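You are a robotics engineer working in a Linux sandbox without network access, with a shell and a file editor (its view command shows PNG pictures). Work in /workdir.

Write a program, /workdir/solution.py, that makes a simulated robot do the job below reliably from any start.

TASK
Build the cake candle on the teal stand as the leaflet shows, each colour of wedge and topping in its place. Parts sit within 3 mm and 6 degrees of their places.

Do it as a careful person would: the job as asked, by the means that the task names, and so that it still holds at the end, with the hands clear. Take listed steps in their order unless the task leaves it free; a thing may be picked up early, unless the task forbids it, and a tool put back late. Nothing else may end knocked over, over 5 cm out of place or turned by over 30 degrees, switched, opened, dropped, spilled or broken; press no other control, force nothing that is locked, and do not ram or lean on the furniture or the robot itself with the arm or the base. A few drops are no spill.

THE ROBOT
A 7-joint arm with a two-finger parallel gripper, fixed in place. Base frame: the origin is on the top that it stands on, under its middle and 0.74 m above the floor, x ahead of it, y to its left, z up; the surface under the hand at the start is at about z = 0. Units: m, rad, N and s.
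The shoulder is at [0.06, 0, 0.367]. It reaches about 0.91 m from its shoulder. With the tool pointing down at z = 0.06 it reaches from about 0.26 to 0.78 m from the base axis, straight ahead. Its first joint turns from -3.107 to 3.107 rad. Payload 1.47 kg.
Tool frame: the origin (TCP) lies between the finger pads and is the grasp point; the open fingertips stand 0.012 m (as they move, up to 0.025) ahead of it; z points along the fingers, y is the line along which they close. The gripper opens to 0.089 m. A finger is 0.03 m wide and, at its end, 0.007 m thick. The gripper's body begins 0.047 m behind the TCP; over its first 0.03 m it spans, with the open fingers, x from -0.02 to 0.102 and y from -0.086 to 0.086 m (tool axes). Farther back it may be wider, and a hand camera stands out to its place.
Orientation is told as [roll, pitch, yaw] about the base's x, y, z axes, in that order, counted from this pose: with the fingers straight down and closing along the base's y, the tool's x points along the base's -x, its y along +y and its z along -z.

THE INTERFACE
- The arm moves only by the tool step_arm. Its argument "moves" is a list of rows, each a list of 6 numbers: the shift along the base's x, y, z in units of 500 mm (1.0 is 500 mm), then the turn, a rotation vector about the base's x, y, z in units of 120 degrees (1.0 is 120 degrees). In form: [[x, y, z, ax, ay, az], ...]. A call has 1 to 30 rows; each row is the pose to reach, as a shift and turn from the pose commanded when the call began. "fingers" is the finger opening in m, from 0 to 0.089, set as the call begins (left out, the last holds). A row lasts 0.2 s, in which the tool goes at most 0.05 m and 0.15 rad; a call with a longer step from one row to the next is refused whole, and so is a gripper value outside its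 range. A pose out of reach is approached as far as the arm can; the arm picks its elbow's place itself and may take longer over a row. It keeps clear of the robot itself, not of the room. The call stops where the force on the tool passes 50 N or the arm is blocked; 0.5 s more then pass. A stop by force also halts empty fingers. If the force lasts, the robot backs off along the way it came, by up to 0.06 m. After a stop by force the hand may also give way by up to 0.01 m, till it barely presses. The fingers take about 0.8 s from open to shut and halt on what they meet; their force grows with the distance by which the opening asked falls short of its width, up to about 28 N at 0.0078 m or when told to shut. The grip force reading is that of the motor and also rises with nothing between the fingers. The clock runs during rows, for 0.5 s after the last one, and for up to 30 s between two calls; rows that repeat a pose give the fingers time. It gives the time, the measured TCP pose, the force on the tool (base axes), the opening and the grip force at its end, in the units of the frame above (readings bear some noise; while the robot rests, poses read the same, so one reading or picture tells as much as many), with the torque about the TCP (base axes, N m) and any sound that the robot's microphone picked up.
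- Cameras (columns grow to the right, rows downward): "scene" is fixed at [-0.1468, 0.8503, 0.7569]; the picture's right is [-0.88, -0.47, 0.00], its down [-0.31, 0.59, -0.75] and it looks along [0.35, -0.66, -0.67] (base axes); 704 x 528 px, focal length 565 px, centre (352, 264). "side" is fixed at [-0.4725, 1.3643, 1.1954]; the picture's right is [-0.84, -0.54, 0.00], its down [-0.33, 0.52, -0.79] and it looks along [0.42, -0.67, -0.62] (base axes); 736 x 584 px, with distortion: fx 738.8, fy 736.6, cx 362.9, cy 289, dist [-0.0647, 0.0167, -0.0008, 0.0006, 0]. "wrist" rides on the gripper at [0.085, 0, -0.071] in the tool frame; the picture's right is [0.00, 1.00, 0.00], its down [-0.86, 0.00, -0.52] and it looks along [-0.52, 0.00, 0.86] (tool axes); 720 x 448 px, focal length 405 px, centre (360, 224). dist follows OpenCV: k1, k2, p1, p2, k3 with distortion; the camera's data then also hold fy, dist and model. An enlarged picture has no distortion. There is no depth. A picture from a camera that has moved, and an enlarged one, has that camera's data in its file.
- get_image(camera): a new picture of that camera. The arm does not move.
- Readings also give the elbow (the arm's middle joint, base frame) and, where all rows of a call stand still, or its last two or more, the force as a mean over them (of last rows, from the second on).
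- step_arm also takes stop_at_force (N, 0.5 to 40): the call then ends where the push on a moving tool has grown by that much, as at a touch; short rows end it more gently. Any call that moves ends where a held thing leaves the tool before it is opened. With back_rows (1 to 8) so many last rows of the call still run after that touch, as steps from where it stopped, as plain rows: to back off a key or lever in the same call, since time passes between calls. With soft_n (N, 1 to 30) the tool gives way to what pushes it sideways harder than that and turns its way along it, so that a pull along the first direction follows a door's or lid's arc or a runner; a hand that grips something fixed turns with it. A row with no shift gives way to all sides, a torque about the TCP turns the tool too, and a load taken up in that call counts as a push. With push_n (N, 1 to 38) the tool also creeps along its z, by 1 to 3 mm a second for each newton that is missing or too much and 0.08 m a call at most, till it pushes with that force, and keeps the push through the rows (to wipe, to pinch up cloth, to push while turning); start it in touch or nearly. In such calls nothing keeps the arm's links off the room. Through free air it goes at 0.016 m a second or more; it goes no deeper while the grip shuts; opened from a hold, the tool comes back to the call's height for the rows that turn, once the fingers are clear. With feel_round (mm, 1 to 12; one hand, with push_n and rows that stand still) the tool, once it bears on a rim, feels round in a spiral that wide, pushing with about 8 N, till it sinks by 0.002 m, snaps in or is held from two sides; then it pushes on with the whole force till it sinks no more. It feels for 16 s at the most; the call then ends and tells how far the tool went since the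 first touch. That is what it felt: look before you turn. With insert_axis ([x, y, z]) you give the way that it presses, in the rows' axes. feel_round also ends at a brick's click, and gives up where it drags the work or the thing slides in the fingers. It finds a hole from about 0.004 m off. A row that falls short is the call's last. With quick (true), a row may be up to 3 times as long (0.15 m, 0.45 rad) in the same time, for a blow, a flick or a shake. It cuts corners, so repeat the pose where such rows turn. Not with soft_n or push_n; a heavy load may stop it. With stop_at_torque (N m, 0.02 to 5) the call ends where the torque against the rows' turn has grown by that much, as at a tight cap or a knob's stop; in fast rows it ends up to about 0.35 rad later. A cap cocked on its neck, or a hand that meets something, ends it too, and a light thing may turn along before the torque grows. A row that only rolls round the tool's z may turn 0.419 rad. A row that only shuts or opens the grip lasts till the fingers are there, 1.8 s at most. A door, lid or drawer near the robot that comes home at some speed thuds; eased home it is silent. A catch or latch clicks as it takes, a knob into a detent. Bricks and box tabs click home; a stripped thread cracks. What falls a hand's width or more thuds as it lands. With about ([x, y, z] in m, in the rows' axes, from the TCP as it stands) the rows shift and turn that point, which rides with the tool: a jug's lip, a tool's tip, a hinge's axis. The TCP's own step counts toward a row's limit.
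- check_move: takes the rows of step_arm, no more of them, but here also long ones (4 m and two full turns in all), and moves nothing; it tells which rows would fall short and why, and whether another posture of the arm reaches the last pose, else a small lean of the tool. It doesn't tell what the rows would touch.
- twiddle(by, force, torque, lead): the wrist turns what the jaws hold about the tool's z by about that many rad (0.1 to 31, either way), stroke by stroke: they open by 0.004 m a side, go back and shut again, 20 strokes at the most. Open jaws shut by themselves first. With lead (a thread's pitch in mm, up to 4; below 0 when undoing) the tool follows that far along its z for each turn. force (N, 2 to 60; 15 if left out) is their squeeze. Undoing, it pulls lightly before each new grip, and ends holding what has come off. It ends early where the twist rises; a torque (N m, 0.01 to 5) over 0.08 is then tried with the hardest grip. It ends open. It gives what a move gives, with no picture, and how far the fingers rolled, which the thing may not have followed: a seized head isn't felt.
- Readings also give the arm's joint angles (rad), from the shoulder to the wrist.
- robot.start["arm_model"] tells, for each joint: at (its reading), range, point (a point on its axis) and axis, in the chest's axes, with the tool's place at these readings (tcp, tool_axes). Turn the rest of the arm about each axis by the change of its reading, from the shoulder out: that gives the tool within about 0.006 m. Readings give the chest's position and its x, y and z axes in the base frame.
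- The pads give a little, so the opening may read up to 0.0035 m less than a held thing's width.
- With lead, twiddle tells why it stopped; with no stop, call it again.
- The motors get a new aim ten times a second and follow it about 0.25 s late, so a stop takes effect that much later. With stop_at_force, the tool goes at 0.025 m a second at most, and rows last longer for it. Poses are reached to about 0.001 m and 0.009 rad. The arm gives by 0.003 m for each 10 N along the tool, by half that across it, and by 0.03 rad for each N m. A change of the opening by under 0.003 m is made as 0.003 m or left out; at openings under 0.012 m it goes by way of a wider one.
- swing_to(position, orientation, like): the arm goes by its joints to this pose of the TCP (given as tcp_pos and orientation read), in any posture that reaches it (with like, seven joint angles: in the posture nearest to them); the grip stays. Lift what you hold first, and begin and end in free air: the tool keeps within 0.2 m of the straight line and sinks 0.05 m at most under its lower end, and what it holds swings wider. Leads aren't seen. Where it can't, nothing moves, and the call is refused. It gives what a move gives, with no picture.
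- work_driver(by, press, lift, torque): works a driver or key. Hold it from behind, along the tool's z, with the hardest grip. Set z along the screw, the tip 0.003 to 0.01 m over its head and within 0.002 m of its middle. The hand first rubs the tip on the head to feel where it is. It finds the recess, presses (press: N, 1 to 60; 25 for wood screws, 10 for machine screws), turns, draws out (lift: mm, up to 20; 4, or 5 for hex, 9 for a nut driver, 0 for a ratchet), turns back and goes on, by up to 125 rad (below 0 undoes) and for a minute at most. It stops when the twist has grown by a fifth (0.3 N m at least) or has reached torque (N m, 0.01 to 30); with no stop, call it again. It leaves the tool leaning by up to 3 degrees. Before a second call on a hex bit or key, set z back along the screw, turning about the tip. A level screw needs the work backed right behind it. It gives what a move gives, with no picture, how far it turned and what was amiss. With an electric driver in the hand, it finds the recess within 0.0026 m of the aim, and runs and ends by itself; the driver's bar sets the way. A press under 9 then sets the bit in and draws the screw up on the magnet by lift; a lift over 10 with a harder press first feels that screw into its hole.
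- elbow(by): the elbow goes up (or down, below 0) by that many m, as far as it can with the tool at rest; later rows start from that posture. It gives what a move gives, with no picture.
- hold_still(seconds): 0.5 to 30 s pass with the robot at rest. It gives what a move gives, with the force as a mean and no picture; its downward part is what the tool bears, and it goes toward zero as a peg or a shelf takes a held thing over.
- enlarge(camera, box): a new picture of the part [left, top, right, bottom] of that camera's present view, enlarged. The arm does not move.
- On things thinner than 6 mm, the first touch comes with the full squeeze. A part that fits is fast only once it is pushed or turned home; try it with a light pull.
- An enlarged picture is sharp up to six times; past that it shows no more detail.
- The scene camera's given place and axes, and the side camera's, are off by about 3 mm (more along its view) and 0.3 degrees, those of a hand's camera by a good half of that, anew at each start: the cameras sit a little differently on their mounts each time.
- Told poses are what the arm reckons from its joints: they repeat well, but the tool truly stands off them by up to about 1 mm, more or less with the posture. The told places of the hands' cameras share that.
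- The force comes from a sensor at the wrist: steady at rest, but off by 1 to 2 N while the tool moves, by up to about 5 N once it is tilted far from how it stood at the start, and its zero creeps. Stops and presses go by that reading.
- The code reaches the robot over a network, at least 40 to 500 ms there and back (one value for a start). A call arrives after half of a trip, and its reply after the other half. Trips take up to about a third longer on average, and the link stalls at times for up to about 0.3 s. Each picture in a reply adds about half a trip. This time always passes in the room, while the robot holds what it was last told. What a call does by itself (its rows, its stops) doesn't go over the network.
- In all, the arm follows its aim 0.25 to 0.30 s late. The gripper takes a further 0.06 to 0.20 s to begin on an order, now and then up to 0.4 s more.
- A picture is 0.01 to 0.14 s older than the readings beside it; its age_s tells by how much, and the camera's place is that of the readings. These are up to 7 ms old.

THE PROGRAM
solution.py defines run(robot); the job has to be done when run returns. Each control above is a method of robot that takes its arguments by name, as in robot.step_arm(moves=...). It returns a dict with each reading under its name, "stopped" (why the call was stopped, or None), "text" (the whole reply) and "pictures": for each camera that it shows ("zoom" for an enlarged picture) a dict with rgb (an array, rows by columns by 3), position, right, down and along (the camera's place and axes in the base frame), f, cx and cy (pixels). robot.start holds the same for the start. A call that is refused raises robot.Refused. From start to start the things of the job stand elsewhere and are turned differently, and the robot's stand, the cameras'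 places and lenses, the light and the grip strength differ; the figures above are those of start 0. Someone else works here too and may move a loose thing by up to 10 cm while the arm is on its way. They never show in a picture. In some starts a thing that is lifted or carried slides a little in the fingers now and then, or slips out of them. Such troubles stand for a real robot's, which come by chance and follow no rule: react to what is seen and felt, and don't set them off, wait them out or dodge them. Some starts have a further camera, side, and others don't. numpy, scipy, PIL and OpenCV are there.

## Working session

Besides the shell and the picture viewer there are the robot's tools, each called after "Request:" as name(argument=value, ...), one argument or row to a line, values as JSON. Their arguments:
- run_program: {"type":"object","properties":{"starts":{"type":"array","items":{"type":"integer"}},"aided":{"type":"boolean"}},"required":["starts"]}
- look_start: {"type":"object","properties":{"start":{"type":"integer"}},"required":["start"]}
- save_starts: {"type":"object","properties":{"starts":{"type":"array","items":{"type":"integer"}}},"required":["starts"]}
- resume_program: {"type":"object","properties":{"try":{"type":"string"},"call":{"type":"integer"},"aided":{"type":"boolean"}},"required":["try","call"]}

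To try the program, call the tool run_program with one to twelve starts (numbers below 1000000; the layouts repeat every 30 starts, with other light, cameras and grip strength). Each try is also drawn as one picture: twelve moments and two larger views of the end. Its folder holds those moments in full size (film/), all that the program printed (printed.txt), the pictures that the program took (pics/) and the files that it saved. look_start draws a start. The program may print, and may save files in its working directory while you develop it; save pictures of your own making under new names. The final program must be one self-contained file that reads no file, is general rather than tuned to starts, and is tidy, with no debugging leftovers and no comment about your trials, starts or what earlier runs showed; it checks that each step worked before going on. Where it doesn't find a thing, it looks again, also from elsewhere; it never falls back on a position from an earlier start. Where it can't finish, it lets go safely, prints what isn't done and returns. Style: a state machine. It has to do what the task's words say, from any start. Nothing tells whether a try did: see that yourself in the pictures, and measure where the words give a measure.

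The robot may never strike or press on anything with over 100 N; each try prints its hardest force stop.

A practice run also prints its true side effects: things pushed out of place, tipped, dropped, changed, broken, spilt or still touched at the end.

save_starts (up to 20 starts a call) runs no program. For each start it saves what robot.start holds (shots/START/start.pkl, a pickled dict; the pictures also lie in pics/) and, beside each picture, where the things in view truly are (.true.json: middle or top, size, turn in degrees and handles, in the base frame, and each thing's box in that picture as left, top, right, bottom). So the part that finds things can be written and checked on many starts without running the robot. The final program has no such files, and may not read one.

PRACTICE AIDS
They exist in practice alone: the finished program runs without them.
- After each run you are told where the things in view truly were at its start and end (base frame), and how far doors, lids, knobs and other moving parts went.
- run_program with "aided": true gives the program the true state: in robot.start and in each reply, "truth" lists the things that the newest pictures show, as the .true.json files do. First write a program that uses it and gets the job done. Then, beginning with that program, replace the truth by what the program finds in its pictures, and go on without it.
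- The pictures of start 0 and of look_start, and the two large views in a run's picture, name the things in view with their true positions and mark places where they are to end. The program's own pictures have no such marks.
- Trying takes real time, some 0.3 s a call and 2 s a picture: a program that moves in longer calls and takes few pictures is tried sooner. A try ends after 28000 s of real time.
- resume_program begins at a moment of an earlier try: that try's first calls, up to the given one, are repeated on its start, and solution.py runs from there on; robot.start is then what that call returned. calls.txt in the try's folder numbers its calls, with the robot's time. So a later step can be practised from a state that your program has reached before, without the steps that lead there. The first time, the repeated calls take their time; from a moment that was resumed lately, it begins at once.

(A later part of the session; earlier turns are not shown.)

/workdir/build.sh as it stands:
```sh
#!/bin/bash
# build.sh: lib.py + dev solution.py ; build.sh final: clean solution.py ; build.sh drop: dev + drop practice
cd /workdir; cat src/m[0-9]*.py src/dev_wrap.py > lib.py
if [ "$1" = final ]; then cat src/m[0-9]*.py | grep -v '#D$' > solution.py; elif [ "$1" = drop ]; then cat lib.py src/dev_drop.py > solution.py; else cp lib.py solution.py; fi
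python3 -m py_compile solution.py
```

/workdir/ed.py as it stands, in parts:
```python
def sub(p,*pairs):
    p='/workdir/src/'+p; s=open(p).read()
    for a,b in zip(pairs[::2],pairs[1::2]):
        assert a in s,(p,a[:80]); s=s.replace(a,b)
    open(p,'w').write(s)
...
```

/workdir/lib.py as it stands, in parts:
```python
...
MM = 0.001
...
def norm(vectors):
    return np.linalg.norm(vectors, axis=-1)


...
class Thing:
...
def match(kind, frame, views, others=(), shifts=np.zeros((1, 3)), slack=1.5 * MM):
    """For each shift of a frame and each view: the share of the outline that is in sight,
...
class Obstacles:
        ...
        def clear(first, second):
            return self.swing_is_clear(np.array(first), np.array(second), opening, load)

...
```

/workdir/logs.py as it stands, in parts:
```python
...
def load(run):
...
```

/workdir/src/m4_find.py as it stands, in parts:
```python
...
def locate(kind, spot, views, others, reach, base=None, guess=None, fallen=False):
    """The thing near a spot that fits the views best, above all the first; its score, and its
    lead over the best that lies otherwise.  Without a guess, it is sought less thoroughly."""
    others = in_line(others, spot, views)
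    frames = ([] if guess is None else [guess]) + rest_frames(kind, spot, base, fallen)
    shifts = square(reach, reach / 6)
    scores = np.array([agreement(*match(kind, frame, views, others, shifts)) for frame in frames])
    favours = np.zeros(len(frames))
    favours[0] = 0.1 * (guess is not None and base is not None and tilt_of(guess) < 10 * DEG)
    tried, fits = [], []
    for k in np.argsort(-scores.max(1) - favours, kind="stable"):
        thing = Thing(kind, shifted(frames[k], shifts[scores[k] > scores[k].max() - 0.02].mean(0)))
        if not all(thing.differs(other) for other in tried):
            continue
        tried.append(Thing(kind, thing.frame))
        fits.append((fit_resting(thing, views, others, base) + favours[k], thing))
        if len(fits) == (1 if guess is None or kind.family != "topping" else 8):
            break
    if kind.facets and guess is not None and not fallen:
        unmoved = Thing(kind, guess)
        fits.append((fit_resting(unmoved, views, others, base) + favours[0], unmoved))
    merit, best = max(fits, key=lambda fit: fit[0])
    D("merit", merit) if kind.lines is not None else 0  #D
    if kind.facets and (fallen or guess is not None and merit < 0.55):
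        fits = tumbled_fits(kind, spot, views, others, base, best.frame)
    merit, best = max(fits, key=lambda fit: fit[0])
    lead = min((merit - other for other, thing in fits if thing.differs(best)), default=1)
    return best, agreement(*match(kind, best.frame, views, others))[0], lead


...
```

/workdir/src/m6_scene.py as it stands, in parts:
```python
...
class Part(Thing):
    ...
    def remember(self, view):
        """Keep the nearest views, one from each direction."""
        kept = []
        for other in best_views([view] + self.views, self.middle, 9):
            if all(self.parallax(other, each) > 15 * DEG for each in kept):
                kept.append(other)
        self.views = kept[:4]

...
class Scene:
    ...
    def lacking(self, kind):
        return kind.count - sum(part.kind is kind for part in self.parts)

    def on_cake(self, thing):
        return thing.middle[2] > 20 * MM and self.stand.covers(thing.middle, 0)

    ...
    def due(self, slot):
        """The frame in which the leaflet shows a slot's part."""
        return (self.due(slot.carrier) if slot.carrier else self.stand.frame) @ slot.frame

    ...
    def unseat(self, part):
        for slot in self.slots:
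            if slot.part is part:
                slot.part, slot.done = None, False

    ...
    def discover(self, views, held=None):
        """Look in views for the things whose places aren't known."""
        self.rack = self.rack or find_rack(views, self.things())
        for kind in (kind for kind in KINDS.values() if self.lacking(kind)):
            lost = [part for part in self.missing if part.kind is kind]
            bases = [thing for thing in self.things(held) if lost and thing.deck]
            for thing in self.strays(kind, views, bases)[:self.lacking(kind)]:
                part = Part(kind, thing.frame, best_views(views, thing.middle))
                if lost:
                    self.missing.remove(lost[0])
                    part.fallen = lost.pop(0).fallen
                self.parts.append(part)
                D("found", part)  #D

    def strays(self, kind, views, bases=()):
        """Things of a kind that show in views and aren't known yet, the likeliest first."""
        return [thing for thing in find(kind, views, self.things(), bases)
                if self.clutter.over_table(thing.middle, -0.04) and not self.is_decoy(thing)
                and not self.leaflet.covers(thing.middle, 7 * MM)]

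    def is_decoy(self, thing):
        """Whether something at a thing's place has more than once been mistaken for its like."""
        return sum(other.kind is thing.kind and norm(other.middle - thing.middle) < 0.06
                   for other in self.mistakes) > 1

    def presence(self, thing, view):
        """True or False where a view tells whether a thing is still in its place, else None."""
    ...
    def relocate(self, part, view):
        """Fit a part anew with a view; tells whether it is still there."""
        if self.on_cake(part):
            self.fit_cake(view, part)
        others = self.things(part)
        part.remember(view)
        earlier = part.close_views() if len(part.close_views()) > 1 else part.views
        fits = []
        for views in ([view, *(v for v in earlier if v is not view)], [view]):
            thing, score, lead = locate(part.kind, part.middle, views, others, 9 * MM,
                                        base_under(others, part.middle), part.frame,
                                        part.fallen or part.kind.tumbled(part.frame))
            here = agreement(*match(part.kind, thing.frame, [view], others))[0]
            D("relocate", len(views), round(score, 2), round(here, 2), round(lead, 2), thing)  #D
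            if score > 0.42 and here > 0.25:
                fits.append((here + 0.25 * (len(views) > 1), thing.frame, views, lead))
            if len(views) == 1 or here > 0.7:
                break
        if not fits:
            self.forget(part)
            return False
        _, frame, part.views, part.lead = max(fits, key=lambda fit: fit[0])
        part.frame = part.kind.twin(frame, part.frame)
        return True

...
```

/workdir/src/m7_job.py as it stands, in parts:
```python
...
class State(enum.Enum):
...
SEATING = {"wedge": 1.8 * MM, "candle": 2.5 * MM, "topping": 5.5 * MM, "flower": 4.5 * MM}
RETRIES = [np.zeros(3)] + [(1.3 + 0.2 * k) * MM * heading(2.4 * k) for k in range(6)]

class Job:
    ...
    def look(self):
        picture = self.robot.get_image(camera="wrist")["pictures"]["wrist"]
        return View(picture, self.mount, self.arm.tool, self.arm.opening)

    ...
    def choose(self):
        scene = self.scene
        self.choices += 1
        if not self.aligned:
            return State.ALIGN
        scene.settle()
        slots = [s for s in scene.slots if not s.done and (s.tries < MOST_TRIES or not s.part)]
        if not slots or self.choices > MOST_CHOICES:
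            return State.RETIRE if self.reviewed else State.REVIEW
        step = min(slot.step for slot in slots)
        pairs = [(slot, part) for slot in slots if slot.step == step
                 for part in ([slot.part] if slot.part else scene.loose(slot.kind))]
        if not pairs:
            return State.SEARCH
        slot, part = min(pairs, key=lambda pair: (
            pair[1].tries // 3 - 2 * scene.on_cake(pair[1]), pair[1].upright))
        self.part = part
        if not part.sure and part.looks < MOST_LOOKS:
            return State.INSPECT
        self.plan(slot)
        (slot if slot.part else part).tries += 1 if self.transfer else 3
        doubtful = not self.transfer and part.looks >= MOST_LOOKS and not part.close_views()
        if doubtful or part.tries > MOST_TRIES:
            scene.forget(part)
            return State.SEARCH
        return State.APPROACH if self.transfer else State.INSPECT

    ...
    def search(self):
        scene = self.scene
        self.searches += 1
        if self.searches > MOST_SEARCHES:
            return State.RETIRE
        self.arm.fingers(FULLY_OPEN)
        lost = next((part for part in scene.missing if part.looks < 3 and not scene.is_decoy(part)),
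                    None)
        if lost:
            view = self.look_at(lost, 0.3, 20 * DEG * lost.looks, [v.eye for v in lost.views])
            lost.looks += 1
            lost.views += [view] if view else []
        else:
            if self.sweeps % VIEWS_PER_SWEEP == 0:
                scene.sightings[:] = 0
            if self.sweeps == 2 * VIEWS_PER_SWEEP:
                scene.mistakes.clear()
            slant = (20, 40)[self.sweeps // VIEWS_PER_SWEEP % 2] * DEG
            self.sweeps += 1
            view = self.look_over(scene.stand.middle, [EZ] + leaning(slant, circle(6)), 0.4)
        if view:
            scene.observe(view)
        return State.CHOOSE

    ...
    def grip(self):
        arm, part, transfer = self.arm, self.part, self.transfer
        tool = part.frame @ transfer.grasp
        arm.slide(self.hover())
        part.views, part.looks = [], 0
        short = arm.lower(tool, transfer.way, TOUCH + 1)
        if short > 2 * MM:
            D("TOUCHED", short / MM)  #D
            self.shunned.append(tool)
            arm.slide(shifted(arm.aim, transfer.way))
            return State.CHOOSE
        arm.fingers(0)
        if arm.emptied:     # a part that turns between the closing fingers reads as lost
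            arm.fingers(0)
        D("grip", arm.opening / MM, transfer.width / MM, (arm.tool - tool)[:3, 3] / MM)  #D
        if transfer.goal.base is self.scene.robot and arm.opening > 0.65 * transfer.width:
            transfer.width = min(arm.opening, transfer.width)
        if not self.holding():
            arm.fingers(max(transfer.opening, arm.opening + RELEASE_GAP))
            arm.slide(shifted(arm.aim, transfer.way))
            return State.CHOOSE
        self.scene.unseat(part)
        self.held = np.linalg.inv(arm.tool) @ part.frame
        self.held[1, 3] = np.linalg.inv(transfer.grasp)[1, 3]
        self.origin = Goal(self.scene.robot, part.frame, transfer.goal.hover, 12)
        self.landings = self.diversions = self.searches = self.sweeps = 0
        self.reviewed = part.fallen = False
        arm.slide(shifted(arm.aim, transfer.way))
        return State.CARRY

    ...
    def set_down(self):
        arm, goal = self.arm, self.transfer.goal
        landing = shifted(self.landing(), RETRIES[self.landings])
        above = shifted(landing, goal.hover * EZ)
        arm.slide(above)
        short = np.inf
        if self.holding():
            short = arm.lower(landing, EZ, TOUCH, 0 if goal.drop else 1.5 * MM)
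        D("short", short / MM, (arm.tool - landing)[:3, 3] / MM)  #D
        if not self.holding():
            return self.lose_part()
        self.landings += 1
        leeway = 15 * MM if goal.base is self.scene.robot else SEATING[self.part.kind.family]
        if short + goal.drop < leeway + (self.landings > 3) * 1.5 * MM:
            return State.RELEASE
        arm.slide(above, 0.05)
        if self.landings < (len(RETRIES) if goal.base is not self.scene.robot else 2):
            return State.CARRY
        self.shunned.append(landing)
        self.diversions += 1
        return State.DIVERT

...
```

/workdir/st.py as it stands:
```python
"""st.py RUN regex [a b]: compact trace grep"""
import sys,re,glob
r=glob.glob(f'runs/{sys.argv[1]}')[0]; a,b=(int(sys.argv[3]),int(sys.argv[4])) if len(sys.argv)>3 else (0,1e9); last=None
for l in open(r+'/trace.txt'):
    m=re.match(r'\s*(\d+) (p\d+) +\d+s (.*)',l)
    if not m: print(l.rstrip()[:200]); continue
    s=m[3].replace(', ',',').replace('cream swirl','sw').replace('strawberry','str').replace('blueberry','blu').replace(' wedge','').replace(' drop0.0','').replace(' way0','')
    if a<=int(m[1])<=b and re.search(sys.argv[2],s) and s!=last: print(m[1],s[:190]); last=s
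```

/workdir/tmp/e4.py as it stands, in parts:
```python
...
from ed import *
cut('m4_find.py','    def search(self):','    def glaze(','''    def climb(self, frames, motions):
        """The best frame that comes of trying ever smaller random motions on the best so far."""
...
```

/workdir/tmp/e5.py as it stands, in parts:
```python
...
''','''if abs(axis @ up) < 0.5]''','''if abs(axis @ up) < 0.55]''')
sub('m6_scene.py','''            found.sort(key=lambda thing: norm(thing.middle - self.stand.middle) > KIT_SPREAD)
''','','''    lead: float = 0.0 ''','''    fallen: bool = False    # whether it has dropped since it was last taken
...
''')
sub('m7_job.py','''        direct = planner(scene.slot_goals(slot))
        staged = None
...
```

```bash
cd /workdir && cat src/m5_plan.py
```

```text
# ---------------------------------------------------------------- keeping clear

MAST = np.array([-0.1, 0.17])
ROOMY = 15 * MM
TIGHTEST = 0.3 * MM
RAISED_POSTURE = np.array([0, -0.25, 0, 2.05, 0, 1.35, 0])

# Balls that fill one finger, from the middle of its tip's inner edge, and the hand's body,
# from the TCP: places in millimetres and a radius.  The body's have a margin built in.
FINGER_BALLS = (
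    (np.vstack([grid(span(12, 4), [3.7], [-4.3, -8]),
                grid([-12, 12], [3.7], np.arange(-12, -37, -4))]), 3.7),
    (grid([-3, 3], [7.3], np.arange(-15, -40, -6)), 6.5))
BODY_BALLS = (
    (np.vstack([grid([4], [-30, -10, 10, 30], [-69]), [(92, 0, -82), (62, 0, -100)],
                grid([-36], [-12, 12], [-96])]), 25),
    (grid([0], [-17, 17], [-100, -125, -150]), 41),
    (grid([0], [0], [-175, -205, -235]), 55))


def hand_balls(openings):
    """Groups of balls that fill the hand at each opening, in the tool's frame."""
    openings = np.asarray(openings, float)[:, None, None]
    pad = openings / 2 * EY + fingertip(openings) * EZ
    knuckle = (42 * MM + 0.36 * openings) * EY - (38 * MM + 0.08 * openings) * EZ
    heel = pad + 9 * MM * EY - 42 * MM * EZ
    links = np.concatenate([heel, (2 * heel + knuckle) / 3, (heel + 2 * knuckle) / 3, knuckle,
                            knuckle - 16 * MM * EZ, knuckle - 32 * MM * EZ], 1)
    one_side = [(pad + places * MM, radius * MM) for places, radius in FINGER_BALLS]
    groups = [(np.concatenate([places, places * (1, -1, 1)], 1), radius)
              for places, radius in one_side + [(links, 13 * MM)]]
    return groups + [(places * MM, radius * MM) for places, radius in BODY_BALLS]


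class Obstacles:
    """How much room the hand, the arm and a carried part have among the things."""

    def __init__(self, kinematics, things, foreign, sides, floor, shunned, slack):
        """The hand has to stay within the sides of a footprint and over a floor; the things
        count as smaller by the slack."""
        self.kinematics, self.things, self.shunned = kinematics, things, shunned
        self.sides, self.floor, self.slack = sides, floor, slack
        self.tree = KDTree(np.vstack([place(t.frame, t.kind.cloud) for t in things] + [foreign]),
                           balanced_tree=False, compact_nodes=False)

    def gaps(self, centres, radius):
        gaps = self.tree.query(centres, eps=0.02, distance_upper_bound=radius + ROOMY)[0] - radius
        lowest = centres[..., 2].min(-1) - radius - self.floor
        return np.minimum.reduce([gaps.min(-1) + self.slack,
                                  lowest + np.clip(lowest - MM, -MM, 3 * MM),
                                  -outside(self.sides, centres).max(-1) - radius,
                                  np.full(len(centres), ROOMY)])

    def hand_room(self, tools, openings):
        return np.min([self.gaps(tools[:, None, :3, 3] + places @ np.swapaxes(
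            tools[:, :3, :3], 1, 2), radius) for places, radius in hand_balls(
                np.broadcast_to(openings, len(tools)))], 0)

    def arm_room(self, joints):
        points = self.kinematics.forward(joints)[1]
        shares = np.linspace(0, 1, 7)[:, None]
        upper, forearm = (points[:, None, k] * (1 - shares) + points[:, None, k + 2] * shares
                          for k in (1, 3))
        return np.minimum(self.gaps(np.concatenate([forearm, points[:, None, 6]], 1), 70 * MM),
                          norm(upper[..., :2] - MAST).min(1) - 105 * MM)

    def visit(self, tools, ways, openings):
        """Room for going straight from the end of each way to its pose, at the narrow and
        the wide opening there; and the postures at the ways' ends."""
        room = self.hand_room(tools, openings[0])
        for tool in self.shunned:
            room[(norm(tools[:, :3, 3] - tool[:3, 3]) < 20 * MM)
                 & (np.sum(tools[:, :3, :3] * tool[:3, :3], (1, 2)) > 2.9)] = -1
        joints = np.zeros((len(tools), 7))
        for share in (0, 0.1, 0.25, 0.45, 0.7, 1):
            fit = np.flatnonzero(room > TIGHTEST)
            if not len(fit):
                break
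            poses = shifted(tools[fit], share * ways[fit])
            room[fit] = np.minimum(room[fit], self.hand_room(poses, openings[1][fit]))
            if share in (0, 1):
                joints[fit], good = self.kinematics.solve(poses, joints[fit] if share else None)
                room[fit] = np.where(good, np.minimum(room[fit], self.arm_room(joints[fit])), -1)
        return room, joints

    def posture_room(self, joints, opening, load):
        """The room in postures, with the points of a load in the tool's frame, if there is one."""
        tools = self.kinematics.forward(joints)[0]
        room = np.minimum(self.hand_room(tools, opening), self.arm_room(joints))
        return room if load is None else np.minimum(room, self.gaps(place(tools, load), 0))

    def swing_is_clear(self, start, end, opening, load):
        """Whether the arm can go by its joints between two postures."""
        joints = np.linspace(start, end, int(np.abs(end - start).max() / 0.03) + 5)
        room = self.posture_room(joints, opening, load)
        places = self.kinematics.forward(joints)[0][:, :3, 3]
        needed = np.minimum(room[0] + 0.03 * norm(places - places[0]),
                            room[-1] + 0.03 * norm(places - places[-1])) - 3 * MM
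        sinks = places[:, 2].min() < min(places[0, 2], places[-1, 2]) - 0.04
        return not sinks and np.all(room >= np.minimum(needed, 12 * MM))

    def retreats(self, joints, opening, load):
        """Ways, by postures, that take the hand farther and farther up and away from one."""
        tool = self.kinematics.forward(joints[None])[0][0]
        inward = unit(BASE_AXIS - tool[:3, 3] * (1, 1, 0))
        straight = pose(tool[:3, 3] + 0.1 * (EZ + inward), tipped(tool[:3, :3], np.pi))
        stops, good = self.kinematics.solve(np.array([
            shifted(tool, 0.05 * EZ), shifted(tool, 0.12 * EZ), shifted(tool, 0.08 * (EZ + inward)),
            straight]), [joints] * 4)
        firsts = [[]] + [[stop] for stop in stops[good]]
        ways = list(firsts)
        for share in (0.3, 0.6, 1):
            for first in firsts[:1] + firsts[2:]:
                last = [joints, *first][-1]
                rise = (RAISED_POSTURE - last) * (0, 1, 1, 1, 1, 1, 0)
                ways.append([*first, last + share * rise])
        least = min(self.posture_room(joints[None], opening, load)[0], 12 * MM) - 2 * MM
        return [way for way in ways
                if not way or self.posture_room(np.array(way), opening, load).min() > least]

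    def route(self, start, end, opening, load):
        """Postures by which the arm gets to a posture, rising no more than it must."""
        @functools.cache
        def clear(first, second):
            return self.swing_is_clear(np.array(first), np.array(second), opening, load)

        ways = itertools.product(*(enumerate(self.retreats(joints, opening, load))
                                   for joints in (start, end)))
        for (_, out), (_, back) in sorted(ways, key=lambda way: way[0][0] + way[1][0]):
            legs = list(itertools.pairwise([start, *out, *back[::-1], end]))
            if all(clear(tuple(a), tuple(b)) for a, b in legs):
                return [stop for a, b in legs for stop in np.linspace(
                    a, b, int(np.max(np.abs(b - a) / (1.1, 1, 1, 1, 1.6, 1.6, 7))) + 2)[1:]]
        return None


def crowding(room):
    """The cost of working with so little room."""
    return np.where(room > TIGHTEST, (np.maximum(6 * MM - room, 0) / (3 * MM)) ** 2, np.inf)


def effort(joints, present):
    """The cost of a posture: far to go, leaning back, or near the ends of the wrist's range."""
    return (0.1 * norm(joints - present) + 20 * np.maximum(-joints[:, 1] - 0.55, 0)
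            + 0.3 * np.maximum(np.abs(joints[:, 4]) - 1.2, 0)
            + 2 * np.maximum(np.abs(joints[:, 6]) - 2.6, 0))


# ---------------------------------------------------------------- planning a transfer

PICK_HOVER = 65 * MM
RELEASE_GAP = 9 * MM


@dataclass
class Goal:
    """Where a part may rest, in the frame of a base; from how high above it is brought there,
    at what cost, and how far it drops when it is let go."""
    base: Thing
    seat: np.ndarray
    hover: float
    cost: float = 0.0
    drop: float = 0.0

    @property
    def frame(self):
        return shifted(self.base.frame @ self.seat, self.drop * EZ)


@dataclass
class Transfer:
    """How to take a part: the tool's frame in the part's, and the way out from there."""
    grasp: np.ndarray
    width: float
    opening: float
    way: np.ndarray
    goal: Goal
    cost: float
    slack: float


def level_axes(part):
    """Level directions through half a turn, in a part's frame."""
    return [heading(yaw_of(part.frame) + a) @ part.frame[:3, :3] for a in circle(24)[:12]]


def pinches(part):
    """Where two flat pads hold a part just as it lies: middle and axis in its frame, width
    and cost."""
    kind, up = part.kind, part.frame[2, :3]
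    if kind.family == "wedge":
        found = [((0.25, 0, 30), EX, 48, 0), ((0.25, 0, 35.5), EX, 48, 0.7)]
        for side in (1, -1):
            found.append(((2.2, -8 * side, 28), heading(119.5 * side * DEG), 57.4, 1))
        if not part.upright:
            found = [((0.25, 0, 20), EX, 48, 0)] + [
                ((16.1, 0, 20 + off), EY, 65.8, 1 + abs(off) / 20) for off in span(14, 7)] + [
                ((5, 0, 20) + rise * up, EZ, 40, rise / 20) for rise in (0, 10, 20)]
    elif kind.family == "flower":
        found = [((0, 0, 7), heading(a), 35, 0) for a in circle(12)[:6]
                 if abs(heading(a) @ up) < 0.3]
    else:
        height, width = kind.waist or (60 if part.upright else 40, 42)
        axes = level_axes(part) if part.upright else [unit(np.cross(up, EZ))]
        if kind.name == "blueberry" and not part.upright:
            axes = [turn(a * up) @ axes[0] for a in span(75 * DEG, 15 * DEG)]
        found = [((0, 0, height), axis, width, 2 * abs(axis[2])) for axis in axes]
    return [(np.array(middle) * MM, axis, width * MM, cost)
            for middle, axis, width, cost in found if abs(axis @ up) < 0.55]


def rough_pinches(part):
    """Like pinches, but anywhere that friction holds the part, which may turn a little."""
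    points, up = part.kind.cloud, part.frame[2, :3]
    found = []
    for axis in level_axes(part):
        along = points @ axis
        sides = points[along > along.max() - 0.5 * MM], points[along < along.min() + 0.5 * MM]
        first, second = (side.mean(0) for side in sides)
        skew = np.arccos(min(unit(first - second) @ axis, 1))
        middle = (first + second) / 2
        middle += max(min((side @ up).max() for side in sides) - 10 * MM - middle @ up, 0) * up
        if skew < 22 * DEG and np.ptp(along) < 70 * MM:
            found.append((middle, axis, np.ptp(along), (skew / (12 * DEG)) ** 2))
    return found


def grasps(part, rough):
    """Ways to hold a part: tool frames in the part's frame, widths and costs."""
    depths = {"wedge": [(10, 0), (4.5, 0.6)] + rough * [(-1, 3), (-6, 5)],
              "topping": [(7.5, 0), (6, 0.2), (4.5, 0.9)],
              "candle": [(10, 0)], "flower": [(4, 0)]}[part.kind.family]
    leans = np.array([0, 10, 20, 32, 45, 60] + rough * [5, 15, 26, 38]) * DEG
    options = [(way * lean, across * MM, depth * MM,
                cost + (lean / (30 * DEG)) ** 2 + 0.6 * (across / 6) ** 2)
               for lean in leans for way in ((1, -1) if lean else (1,))
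               for across in [0, -5, 5, -10, 10] + rough * [-11.5, 11.5] for depth, cost in depths]
    lean, across, depth, costs = np.array(options).T
    cloud, found = part.kind.cloud, []
    for (middle, line, width, cost), way in itertools.product(
            pinches(part) + (rough_pinches(part) if rough else []), (1, -1)):
        axis = way * line
        down = unit(np.cross(axis, np.cross(axis, part.frame[2, :3])))
        frames = np.tile(np.eye(4), (len(options), 1, 1))
        frames[:, :3, :3] = np.c_[np.cross(axis, down), axis, down] @ turn(lean[:, None] * EY)
        frames[:, :3, 3] = (middle - across[:, None] * frames[:, :3, 0]
                            - (fingertip(width) - depth)[:, None] * frames[:, :3, 2])
        corners = place(np.linalg.inv(frames), part.kind.corners)
        on_pad = (np.abs(corners[..., 0]) < 16 * MM) & (corners[..., 2] < fingertip(width))
        fits = ~np.any(on_pad & (np.abs(corners[..., 1]) > width / 2 + MM)
                       | (corners[..., 2] < -42 * MM), 1)
        for side in (axis, -axis) if rough else ():
            contacts = place(np.linalg.inv(frames),
                             cloud[(cloud - middle) @ side > width / 2 - 0.8 * MM])
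            fits &= np.any((np.abs(contacts[..., 0]) < 10.5 * MM)
                           & (contacts[..., 2] < fingertip(width) - 3 * MM), 1)
        for roll in (0, 9, -9) if rough and not part.kind.waist else (0,):
            rolled = twist(np.eye(4), middle, np.r_[abs(roll) * 0.6 * MM * down,
                                                    roll * DEG * np.cross(axis, down)])
            found.append((rolled @ frames[fits], np.full(fits.sum(), width),
                          costs[fits] + cost + abs(roll) / 4))
    return [np.concatenate(column) for column in zip(*found)] if found else [np.zeros(0)] * 3


def distinct(rows):
    """The first of each group of like rows, and each row's group."""
    _, firsts, groups = np.unique(np.round(rows, 4) + 0.0, axis=0, return_index=True,
                                  return_inverse=True)
    return firsts, groups.ravel()


def pick_costs(obstacles, part, tools, widths, present, rough):
    """For tool poses on a part: the cost, opening and way out of the best visit."""
    count = len(tools)
    best = (np.full(count, np.inf), np.zeros(count), np.zeros((count, 3)))
    corners = place(part.frame, part.kind.corners)
    overhangs = [t for t in obstacles.things if t.kind.family in ("stand", "robot")
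                 and KDTree(t.kind.cloud[::5, :2]).query(
                     place(np.linalg.inv(t.frame), part.middle)[:2])[0] < 0.08]
    exits = [(np.tile(EZ, (count, 1)), 0)]
    if part.level < 3 * MM:
        exits.append((-tools[:, :3, 2], 0.5))
        exits += [(unit(0.5 * EZ + way * np.cross(tools[:, :3, 1], EZ)), 1)
                  for way in (1, -1) if rough]
    for (directions, exit_cost), (gap, gap_cost) in itertools.product(exits, ((16, 0), (7, 1))):
        rows = np.flatnonzero(best[0] > exit_cost + gap_cost + 0.5)
        if not len(rows):
            continue
        ways, openings = PICK_HOVER * directions[rows], widths[rows] + gap * MM
        room, joints = obstacles.visit(tools[rows], ways, (widths[rows], openings))
        costs = exit_cost + gap_cost + crowding(room) + effort(joints, present)
        firsts, groups = distinct(ways)
        swept = corners + np.multiply.outer(ways[firsts], (0.12, 0.2, 0.3, 0.45, 0.7, 1)
                                            ).swapaxes(1, 2)[:, :, None]
        caught = np.any([t.holds(swept).any((1, 2)) for t in overhangs]
                        + [np.zeros(len(firsts), bool)], 0)
        better = (costs < best[0][rows]) & ~caught[groups]
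        for column, values in zip(best, (costs, openings, ways)):
            column[rows[better]] = values[better]
    return best


def set_down_costs(obstacles, tools, hovers, widths, known):
    """The cost of visiting tool poses at goals; `known` keeps the ones worked out so far."""
    keys = [row.tobytes() for row in np.round(
        np.c_[tools[:, :3].reshape(-1, 12), hovers, widths], 4) + 0.0]
    rows = np.array(list({key: k for k, key in enumerate(keys) if key not in known}.values()))
    if len(rows):
        room, joints = obstacles.visit(tools[rows], hovers[rows, None] * EZ,
                                       (widths[rows], widths[rows] + RELEASE_GAP))
        known.update(zip([keys[k] for k in rows], crowding(room) + effort(joints, joints)))
    return np.array([known[key] for key in keys])


def lean_costs(frames, goals):
    """For each grasp and goal: the goal's cost and that of the tool's lean there."""
    ups = np.array([goal.frame[2, :3] for goal in goals])
    leans = np.arccos(np.clip(-frames[:, :3, 2] @ ups.T, -1, 1))
    return np.where(leans < 88 * DEG, (leans / (45 * DEG)) ** 2 + [g.cost for g in goals], np.inf)


def best_goal(obstacles, grasp, width, goals):
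    """The cheapest goal for a part that is already held, or None."""
    costs = lean_costs(grasp[None], goals)[0] + set_down_costs(
        obstacles, np.array([goal.frame for goal in goals]) @ grasp,
        np.array([goal.hover for goal in goals]), np.full(len(goals), width), {})
    return goals[costs.argmin()] if np.isfinite(costs).any() else None


def plan_transfer(obstacles, part, goals, present, rough=False):
    """The cheapest way to take a part and set it down at one of the goals, or None."""
    frames, widths, costs = grasps(part, rough)
    if not len(frames) or not goals:
        return None
    goal_frames = np.array([goal.frame for goal in goals])
    hovers = np.array([goal.hover for goal in goals])
    floors = costs[:, None] + lean_costs(frames, goals)
    order = np.argsort(floors.min(1), kind="stable")[:np.isfinite(floors.min(1)).sum()]
    best, least, known = None, np.inf, {}
    for batch, rows in enumerate(order[chunk] for chunk in chunks(len(order), 120)):
        if (1 if batch < 8 else 1.5) * floors[rows[0]].min() + 0.8 > least:
            break
        picks, *visits = pick_costs(obstacles, part, part.frame @ frames[rows], widths[rows],
                                    present, rough)
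        sums = floors[rows] + picks[:, None]
        pairs = np.argsort(sums, None)[:min(np.isfinite(sums).sum(), 3000)]
        for chunk in chunks(len(pairs), 300):
            pick, goal = np.unravel_index(pairs[chunk], sums.shape)
            if sums[pick[0], goal[0]] + 0.3 > least:
                break
            totals = sums[pick, goal] + set_down_costs(
                obstacles, goal_frames[goal] @ frames[rows[pick]], hovers[goal],
                widths[rows[pick]], known)
            k = totals.argmin()
            if totals[k] < least:
                least = totals[k]
                best = Transfer(frames[rows[pick[k]]], widths[rows[pick[k]]],
                                *(column[pick[k]] for column in visits), goals[goal[k]], least,
                                obstacles.slack)
    return best


def camera_tools(targets, directions, distance, rolls=12):
    """Tool poses that show each target above the fingers, from each direction."""
    tools = []
    for target, direction in itertools.product(targets, directions):
        across = unit(np.cross(direction, EX + 0.01 * EY))
        camera = pose(target + distance * direction,
                      np.c_[across, np.cross(across, direction), -direction])
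        tools += [camera @ pose(rotation=turn(roll * EZ) @ turn(-7 * DEG * EX))
                  for roll in circle(rolls)]
    return np.array(tools) @ np.linalg.inv(CAMERA)


def coverage(tools, points, things):
    """For each tool pose and point: how well its camera shows the point, from 0 to 1."""
    cameras = tools @ CAMERA
    right, down, depth = np.moveaxis(place(np.linalg.inv(cameras), points), -1, 0)
    firsts, groups = distinct(cameras[:, :3, 3])
    hidden = np.array([screened(eye, things, points) for eye in cameras[firsts, :3, 3]])
    inside = (np.abs(right) < 0.8 * depth) & (down > -0.5 * depth) & (down < 0.35 * depth)
    return (inside & ~hidden[groups]) / (1 + (np.hypot(depth, right) / 0.7) ** 6)


def leaning(lean, bearings):
    """Directions that lean so far from straight up."""
    return [np.cos(lean) * EZ + np.sin(lean) * heading(b) for b in bearings]
```

```bash
cd /workdir && cat > tmp/e30.py <<'E'
import sys; sys.path.insert(0,'/workdir')
from ed import sub
sub('m4_find.py','guess is not None and merit < 0.55','guess is not None and merit < 0.45')
sub('m6_scene.py',
'''    def on_cake(self, thing):''',
'''    def sought(self):
        """The missing parts whose last places are worth another look."""
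        return [part for part in self.missing if part.looks < 3 and not self.is_decoy(part)]

    def on_cake(self, thing):''',
'''            for thing in self.strays(kind, views, bases)[:self.lacking(kind)]:
''',
'''            found = self.in_slots(kind, views[0]) or self.strays(kind, views, bases)
            for thing in found[:self.lacking(kind)]:
''',
'''    def strays(self, kind, views, bases=()):''',
'''    def in_slots(self, kind, view):
        """Things of a kind that a view shows in slots that were thought empty."""
        things = [Thing(kind, self.due(slot)) for slot in self.slots
                  if slot.kind is kind and slot.fills and not slot.part]
        return [thing for thing in things if self.presence(thing, view) and not any(
            norm(part.middle - thing.middle) < kind.radius / 2 for part in self.parts)]

    def strays(self, kind, views, bases=()):''',
'''        others = self.things(part)
        part.remember(view)
''',
'''        others = self.things(part)
        if match(part.kind, part.frame, [view], others)[0].max() < 0.25 and not part.fallen:
            return True
        part.remember(view)
''')
sub('m7_job.py',
'''        if not pairs:
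            return State.SEARCH
''',
'''        if not pairs or any(part.fallen or scene.on_cake(part) for part in scene.sought()):
            return State.SEARCH
''',
'''        lost = next((part for part in scene.missing if part.looks < 3 and not scene.is_decoy(part)),
                    None)
''',
'''        lost = next(iter(scene.sought()), None)
''',
'''        self.scene.unseat(part)
        self.held = np''',
'''        if part.fallen:     # it may have been what stood in the way
            self.shunned.clear()
        self.scene.unseat(part)
        self.held = np''',
'''        if self.landings < (len(RETRIES) if goal.base is not self.scene.robot else 2):
''',
'''        if self.landings < (len(RETRIES) if short < BLOCKED else 2):
''',
'''        leeway = 15 * MM if''','''        leeway = BLOCKED if''',
'''RETRIES = [''','''BLOCKED = 15 * MM       # a part that touches this high has met something that lies in its way
RETRIES = [''')
E
cat /tmp/bash_jobs.1000/951d5310c3ad/stdout /tmp/bash_jobs.1000/951d5310c3ad/stderr
```

```text
(no output)
```

```bash
cd /workdir && python3 - <<'E'
s=open('tmp/e30.py').read()
s=s.replace("found = self.in_slots(kind, views[0]) or self.strays(kind, views, bases)","found = lost and self.in_slots(kind, views[0]) or self.strays(kind, views, bases)")
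s=s.replace("if slot.kind is kind and slot.fills and not slot.part]","if slot.kind is kind and not slot.part]")
s=s.replace('''        if match(part.kind, part.frame, [view], others)[0].max() < 0.25 and not part.fallen:
            return True''','''        hidden = match(part.kind, part.frame, [view], others)[0].max() < 0.25
        if hidden and part.upright and not part.fallen:
            return True''')
open('tmp/e30.py','w').write(s)
E
python3 tmp/e30.py && ./build.sh && grep -n "1244\|1495" runs/025_start348/trace.txt | head; tail -2 runs/025_start348/trace.txt | cut -c1-100
```

```text
1718:1244 p267   745s merit 0.21
1719:1244 p267   746s found <brown wedge [177, 330, 71] t94 y34 up[1.0, -0.0, -0.1] ERR [-324.1, 551.8, 17.2] t0 dy96.5>
1720:1244 p267   746s -- CHOOSE
1721:1244 p267   746s -- INSPECT
2004:1495 p319   855s merit 0.75
2005:1495 p319   857s merit 0.57
2006:1495 p319   859s merit 0.30
2007:1495 p319   860s found <brown wedge [607, -103, 91] t104 y148 up[0.9, -0.3, -0.2] ERR [105.8, 118.8, 37.3] t0 dy167.2>
2008:1495 p319   860s -- CHOOSE
2009:1495 p319   860s -- INSPECT
1863 p396  1101s -- CHOOSE
1863 p396  1101s -- RETIRE
```

```bash
cd /workdir && cat /tmp/bash_jobs.1000/951d5310c3ad/stdout /tmp/bash_jobs.1000/951d5310c3ad/stderr
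```

```text
brown wedge [0.17405799 0.3278412  0.07142477]
0 47 0

real	13m30.728s
user	15m51.643s
sys	0m5.733s
```

```bash
cd /workdir && python3 - <<'E'
import pickle,numpy as np
F,=pickle.load(open('tmp/F348.pkl','rb'))
n=F[np.linalg.norm(F[:,:2]-[0.25,0.375],axis=1)<0.12]
print(len(F),len(n))
for z in np.unique(n[:,2])[:5]:
    a=n[n[:,2]==z]; print(round(z*1000),len(a),np.round(a.min(0)*1000),np.round(a.max(0)*1000))
L=pickle.load(open('runs/025_start348/log.pkl','rb'))
for k in (1244,1247,1250,1254,1258):
    r=L[k][2]
    for t in r.get('truth',[]):
        if np.linalg.norm(np.array(t['centre'][:2])-[0.25,0.375])<0.15: print(k,t['name'],np.round(t['centre'],3),np.round(t['size'],3))
import cv2
ims=[cv2.imdecode(L[k][2]['pictures']['wrist']['rgb'],1)[...,::-1] for k in (1244,1247,1250,1254,1258,1495)]
ims=[cv2.resize(i,(480,299)) for i in ims]
cv2.imwrite('tmp/o.png',np.vstack([np.hstack(ims[:3]),np.hstack(ims[3:])]))
E
python3 st.py 025_start348 'STOPPED|TOUCHED'
```

```text
81 81
20 14 [264. 372.  20.] [324. 432.  20.]
32 14 [252. 372.  32.] [336. 444.  32.]
44 13 [240. 372.  44.] [312. 432.  44.]
56 7 [240. 372.  56.] [312. 432.  56.]
68 5 [252. 384.  68.] [312. 432.  68.]
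1244 purple dinner candle [0.18  0.331 0.077] [0.021 0.021 0.133]
1244 green dinner candle [0.236 0.237 0.067] [0.021 0.021 0.113]
1247 green dinner candle [0.227 0.229 0.067] [0.021 0.021 0.113]
1247 red dinner candle [0.205 0.278 0.047] [0.021 0.021 0.073]
1250 green dinner candle [0.227 0.229 0.067] [0.021 0.021 0.113]
1250 red dinner candle [0.205 0.278 0.047] [0.021 0.021 0.073]
1254 red dinner candle [0.17  0.259 0.047] [0.021 0.021 0.073]
1258 purple dinner candle [0.156 0.314 0.077] [0.021 0.021 0.133]
1258 yellow dinner candle [0.143 0.369 0.057] [0.021 0.021 0.093]
940 STOPPED swing_to the force on the tool passed its limit at 50 N (the readings are from after the stop); the commanded pose is now the measured one
980 TOUCHED 57.56
```

View /workdir/tmp/o.png

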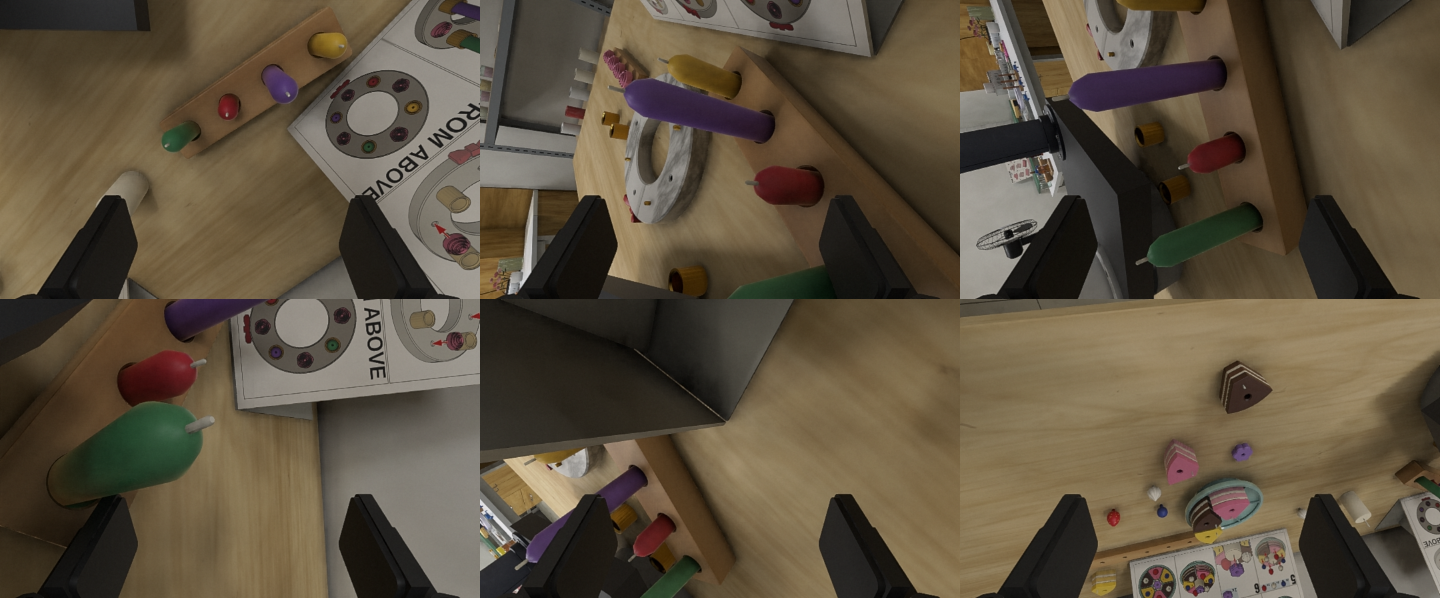

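```bash
cd /workdir && python3 st.py 025_start348 '.' 905 985 | cut -c1-150 | grep -v merit; python3 - <<'E'
import pickle,numpy as np,cv2
L=pickle.load(open('/workdir/runs/025_start348/log.pkl','rb'))
ks=[k for k in range(905,945) if isinstance(L[k][2],dict) and L[k][2].get('pictures')][-6:]
print(ks)
for k in range(930,943):
    n,kw,r=L[k]; print(k,n,np.round(r['tcp_pos'],3) if isinstance(r,dict) and 'tcp_pos' in r else '', np.round(kw.get('position',[]),3), np.round(kw.get('orientation',[]),2))
seen={}
for k in range(0,935):
    r=L[k][2]
    if isinstance(r,dict):
        for t in r.get('truth',[]) or []:
            if 'dinner' in t['name'] or 'block' in t['name']: seen[t['name']]=(k,np.round(t['centre'],3),np.round(t['size'],3))
print(seen)
ims=[cv2.imdecode(L[k][2]['pictures']['wrist']['rgb'],1)[...,::-1] for k in ks]
ims=[cv2.resize(i,(480,299)) for i in ims]
cv2.imwrite('/workdir/tmp/o.png',np.vstack([np.hstack(ims[:3]),np.hstack(ims[3:])]))
E
```

```text
906 relocate 2 0.58 0.37 0.01 <brown [183,228,24] t90 y44 up[-1.0,0.0,0.0] ERR [-317.6,449.9,-30.0] t0 dy118.5>
906 relocate 1 0.62 0.62 0.05 <brown [154,256,36] t94 y34 up[0.2,-1.0,-0.1] ERR [-346.8,477.9,-18.3] t0 dy19.6>
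906 -- CHOOSE
906 -- INSPECT
909 relocate 2 0.33 0.55 0.00 <brown [183,219,40] t141 y121 up[-0.3,0.6,-0.8] ERR [-317.7,441.1,-13.9] t0 dy-51.9>
909 relocate 1 0.66 0.66 0.01 <brown [170,234,24] t90 y-97 up[-1.0,0.0,0.0] ERR [-330.8,456.4,-30.0] t0 dy-22.1>
909 -- CHOOSE
909 -- INSPECT
913 relocate 2 0.50 0.46 0.04 <brown [183,222,32] t154 y86 up[-0.4,0.3,-0.9] ERR [-317.7,443.7,-22.2] t0 dy-57.7>
913 relocate 1 0.59 0.59 0.05 <brown [146,252,24] t90 y26 up[1.0,0.0,-0.0] ERR [-354.9,473.9,-30.0] t0 dy100.7>
913 -- CHOOSE
913 -- INSPECT
916 relocate 3 0.68 0.79 0.03 <brown [191,229,31] t97 y55 up[-1.0,-0.0,-0.1] ERR [-309.6,451.0,-22.7] t0 dy-39.3>
916 -- CHOOSE
916 plan <brown [191,229,31] t97 y55 up[-1.0,-0.0,-0.1] ERR [-309.6,451.0,-22.7] t0 dy-39.3> 2 None <cost7.9 w66 op82 place77 goal [288,-360,0] t0>
916 -- APPROACH
919 relocate 4 0.75 0.80 0.07 <brown [192,231,24] t90 y60 up[-1.0,0.0,-0.0] ERR [-309.1,453.3,-30.0] t0 dy-45.0>
919 near True room -0.27
919 -- CHOOSE
919 plan <brown [192,231,24] t90 y60 up[-1.0,0.0,-0.0] ERR [-309.1,453.3,-30.0] t0 dy-75.1> 2 None <cost9.9 w66 op82 place70 goal [384,-480,0] t0>
919 -- APPROACH
922 relocate 4 0.72 0.81 0.02 <brown [193,228,31] t96 y51 up[-1.0,-0.3,-0.1] ERR [-308.0,449.5,-22.6] t0 dy14.7>
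922 near False room -16.65
922 -- CHOOSE
922 plan <brown [193,228,31] t96 y51 up[-1.0,-0.3,-0.1] ERR [-308.0,449.5,-22.6] t0 dy14.7> 2 None <cost10.9 w66 op82 place3 goal [269,-367,24] t90>
922 -- APPROACH
925 relocate 4 0.76 0.87 0.04 <brown [190,214,24] t90 y-134 up[1.0,0.0,0.0] ERR [-311.0,436.3,-30.0] t0 dy120.7>
925 near False room -266.21
925 -- CHOOSE
925 plan <brown [190,214,24] t90 y-134 up[1.0,0.0,0.0] ERR [-311.0,436.3,-30.0] t0 dy120.7> 2 None <cost0.5 w66 op82 place5 goal [302,-346,24] t90>
925 -- APPROACH
928 relocate 5 0.58 0.37 0.01 <brown [190,226,30] t137 y-143 up[-0.7,-0.1,-0.7] ERR [-310.7,448.2,-23.8] t0 dy127.6>
928 relocate 1 0.70 0.70 0.03 <brown [188,246,57] t69 y-132 up[0.9,-0.2,0.4] ERR [-312.9,467.6,3.2] t0 dy160.0>
928 near False room -38.42
928 -- CHOOSE
928 plan <brown [188,246,57] t69 y-132 up[0.9,-0.2,0.4] ERR [-312.9,467.6,3.2] t0 dy160.0> 2 None <cost5.6 w66 op82 place68 goal [288,-360,0] t0>
928 -- APPROACH
931 relocate 2 0.53 0.45 0.01 <brown [179,229,42] t35 y-145 up[0.5,-0.3,0.8] ERR [-321.5,450.7,-12.1] t0 dy141.3>
931 relocate 1 0.47 0.47 0.02 <brown [173,222,61] t140 y22 up[-0.6,-0.3,-0.8] ERR [-328.1,444.4,7.4] t0 dy-52.7>
931 near False room -43.46
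931 -- CHOOSE
931 plan <brown [179,229,42] t35 y-145 up[0.5,-0.3,0.8] ERR [-321.5,450.7,-12.1] t0 dy141.3> 2 None <cost3.6 w66 op82 place32 goal [288,-360,0] t0>
931 -- APPROACH
934 relocate 3 0.00 -0.03 0.06 <brown [192,212,24] t0 y-130 ERR [-309.5,433.7,-30.5] t0 dy-54.9>
934 relocate 1 0.51 0.51 0.01 <brown [197,236,45] t150 y-97 up[-0.0,-0.5,-0.9] ERR [-303.9,458.3,-8.6] t0 dy-116.6>
934 near False room -199.74
934 -- CHOOSE
934 plan <brown [197,236,45] t150 y-97 up[-0.0,-0.5,-0.9] ERR [-303.9,458.3,-8.6] t0 dy-116.6> 2 None <cost14.2 w66 op82 place55 goal [275,-375,24] t9
934 -- APPROACH
936 -- CHOOSE
936 plan <brown [197,236,45] t150 y-97 up[-0.0,-0.5,-0.9] ERR [-303.9,458.3,-8.6] t0 dy-116.6> 2 None <cost15.8 w66 op82 place61 goal [378,-461,24] t9
936 -- APPROACH
940 STOPPED swing_to the force on the tool passed its limit at 50 N (the readings are from after the stop); the commanded pose is now the measured one
941 -- CHOOSE
941 plan <brown [197,236,45] t150 y-97 up[-0.0,-0.5,-0.9] ERR [-303.9,458.3,-8.6] t0 dy-116.6> 2 None <cost16.9 w66 op82 place27 goal [284,-380,24] t9
941 -- APPROACH
946 relocate 2 0.35 0.16 0.07 <brown [192,243,21] t169 y-116 up[-0.2,0.0,-1.0] ERR [-308.9,465.3,-33.4] t0 dy139.1>
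946 relocate 1 0.51 0.51 0.10 <brown [199,249,21] t169 y-98 up[-0.2,0.0,-1.0] ERR [-302.3,470.6,-33.4] t0 dy157.3>
946 near False room -12.23
946 -- CHOOSE
946 plan <brown [199,249,21] t169 y-98 up[-0.2,0.0,-1.0] ERR [-302.3,470.6,-33.4] t0 dy157.3> 2 None <cost1.4 w48 op64 place18 goal [288,-363,44] t169
946 -- APPROACH
948 -- CHOOSE
948 plan <brown [199,249,21] t169 y-98 up[-0.2,0.0,-1.0] ERR [-302.3,470.6,-33.4] t0 dy157.3> 2 None <cost3.0 w48 op64 way34 place34 goal [285,-360,44
948 -- APPROACH
951 relocate 1 0.61 0.61 0.09 <brown [226,271,59] t172 y-157 up[-0.1,-0.0,-1.0] ERR [-275.2,493.0,5.0] t0 dy115.0>
951 near False room 15.00
951 -- CHOOSE
951 plan <brown [226,271,59] t172 y-157 up[-0.1,-0.0,-1.0] ERR [-275.2,493.0,5.0] t0 dy115.0> 2 None <cost12.4 w66 op82 place66 goal [369,-493,24] t90
951 -- APPROACH
955 relocate 2 0.34 0.14 0.01 <brown [226,265,29] t160 y-146 up[-0.3,0.2,-0.9] ERR [-274.7,486.9,-25.5] t0 dy66.2>
955 relocate 1 0.19 0.19 0.01 <brown [211,248,21] t90 y-125 up[0.5,-0.9,-0.0] ERR [-289.9,470.2,-33.1] t0 dy-139.9>
955 -- CHOOSE
955 -- SEARCH
958 found <brown [230,300,54] t41 y-32 up[0.0,-0.7,0.8] ERR [-271.0,522.4,0.0] t0 dy-48.8>
958 -- CHOOSE
958 -- INSPECT
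962 relocate 2 0.73 0.80 0.08 <brown [232,297,21] t169 y55 up[-0.2,0.0,-1.0] ERR [-269.3,519.0,-33.4] t0 dy-50.3>
962 -- CHOOSE
962 -- INSPECT
966 relocate 2 0.79 0.80 0.02 <brown [262,291,24] t90 y-123 up[-1.0,0.0,0.0] ERR [-239.1,512.9,-30.0] t0 dy-47.9>
966 -- CHOOSE
966 -- INSPECT
969 relocate 3 0.75 0.69 0.04 <brown [246,279,21] t90 y27 up[0.5,-0.9,0.0] ERR [-254.9,501.0,-33.1] t0 dy12.1>
969 relocate 1 0.62 0.62 0.03 <brown [271,266,47] t52 y-6 up[0.2,-0.8,0.6] ERR [-230.2,488.0,-7.0] t0 dy-28.2>
969 -- CHOOSE
969 -- INSPECT
973 relocate 4 0.76 0.70 0.05 <brown [250,270,24] t90 y37 up[-1.0,0.0,0.0] ERR [-250.9,491.7,-30.0] t0 dy111.7>
973 -- CHOOSE
973 plan <brown [250,270,24] t90 y37 up[-1.0,0.0,0.0] ERR [-250.9,491.7,-30.0] t0 dy111.7> 2 None <cost8.2 w66 op82 place58 goal [384,-480,0] t0>
973 -- APPROACH
978 relocate 4 0.73 0.58 0.05 <brown [251,270,24] t90 y37 up[-1.0,0.0,-0.0] ERR [-250.4,491.9,-30.0] t0 dy-68.1>
978 relocate 1 0.56 0.56 0.03 <brown [238,277,24] t90 y-142 up[-1.0,0.0,0.0] ERR [-263.0,498.7,-30.0] t0 dy-67.0>
978 near True room 5.34
978 -- GRIP
980 TOUCHED 57.56
981 -- CHOOSE
981 -- INSPECT
984 relocate 1 0.50 0.50 0.02 <brown [264,232,24] t90 y139 up[-1.0,0.0,-0.0] ERR [-236.9,453.6,-30.0] t0 dy33.6>
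984 -- CHOOSE
984 -- INSPECT
[919, 922, 925, 928, 931, 934]
930 swing_to [0.185 0.251 0.147] [0.185 0.251 0.147] [-0.25  0.    0.94]
931 get_image  [] []
932 step_arm [0.185 0.251 0.147] [] []
933 swing_to [0.181 0.241 0.128] [0.181 0.241 0.127] [ 0.26  0.   -2.14]
934 get_image  [] []
935 step_arm [0.181 0.241 0.128] [] []
936 swing_to [0.207 0.247 0.128] [0.199 0.241 0.119] [ 0.59 -0.48  2.61]
937 step_arm [0.207 0.247 0.128] [] []
938 swing_to [0.208 0.247 0.178] [0.207 0.247 0.178] [ 0.52 -0.47  2.63]
939 swing_to [0.186 0.24  0.162] [0.186 0.24  0.162] [-0.59 -0.48  0.07]
940 swing_to [0.184 0.247 0.136] [0.186 0.24  0.112] [-0.59 -0.48  0.07]
941 swing_to [0.186 0.24  0.162] [0.186 0.24  0.162] [-0.59 -0.48  0.07]
942 step_arm [0.186 0.24  0.162] [] []
{'green dinner candle': (929, array([0.228, 0.174, 0.067]), array([0.021, 0.021, 0.113])), 'purple dinner candle': (934, array([0.137, 0.28 , 0.077]), array([0.021, 0.021, 0.133])), 'red dinner candle': (934, array([0.177, 0.233, 0.047]), array([0.021, 0.021, 0.073])), 'yellow dinner candle': (914, array([0.107, 0.29 , 0.057]), array([0.021, 0.021, 0.093]))}
```

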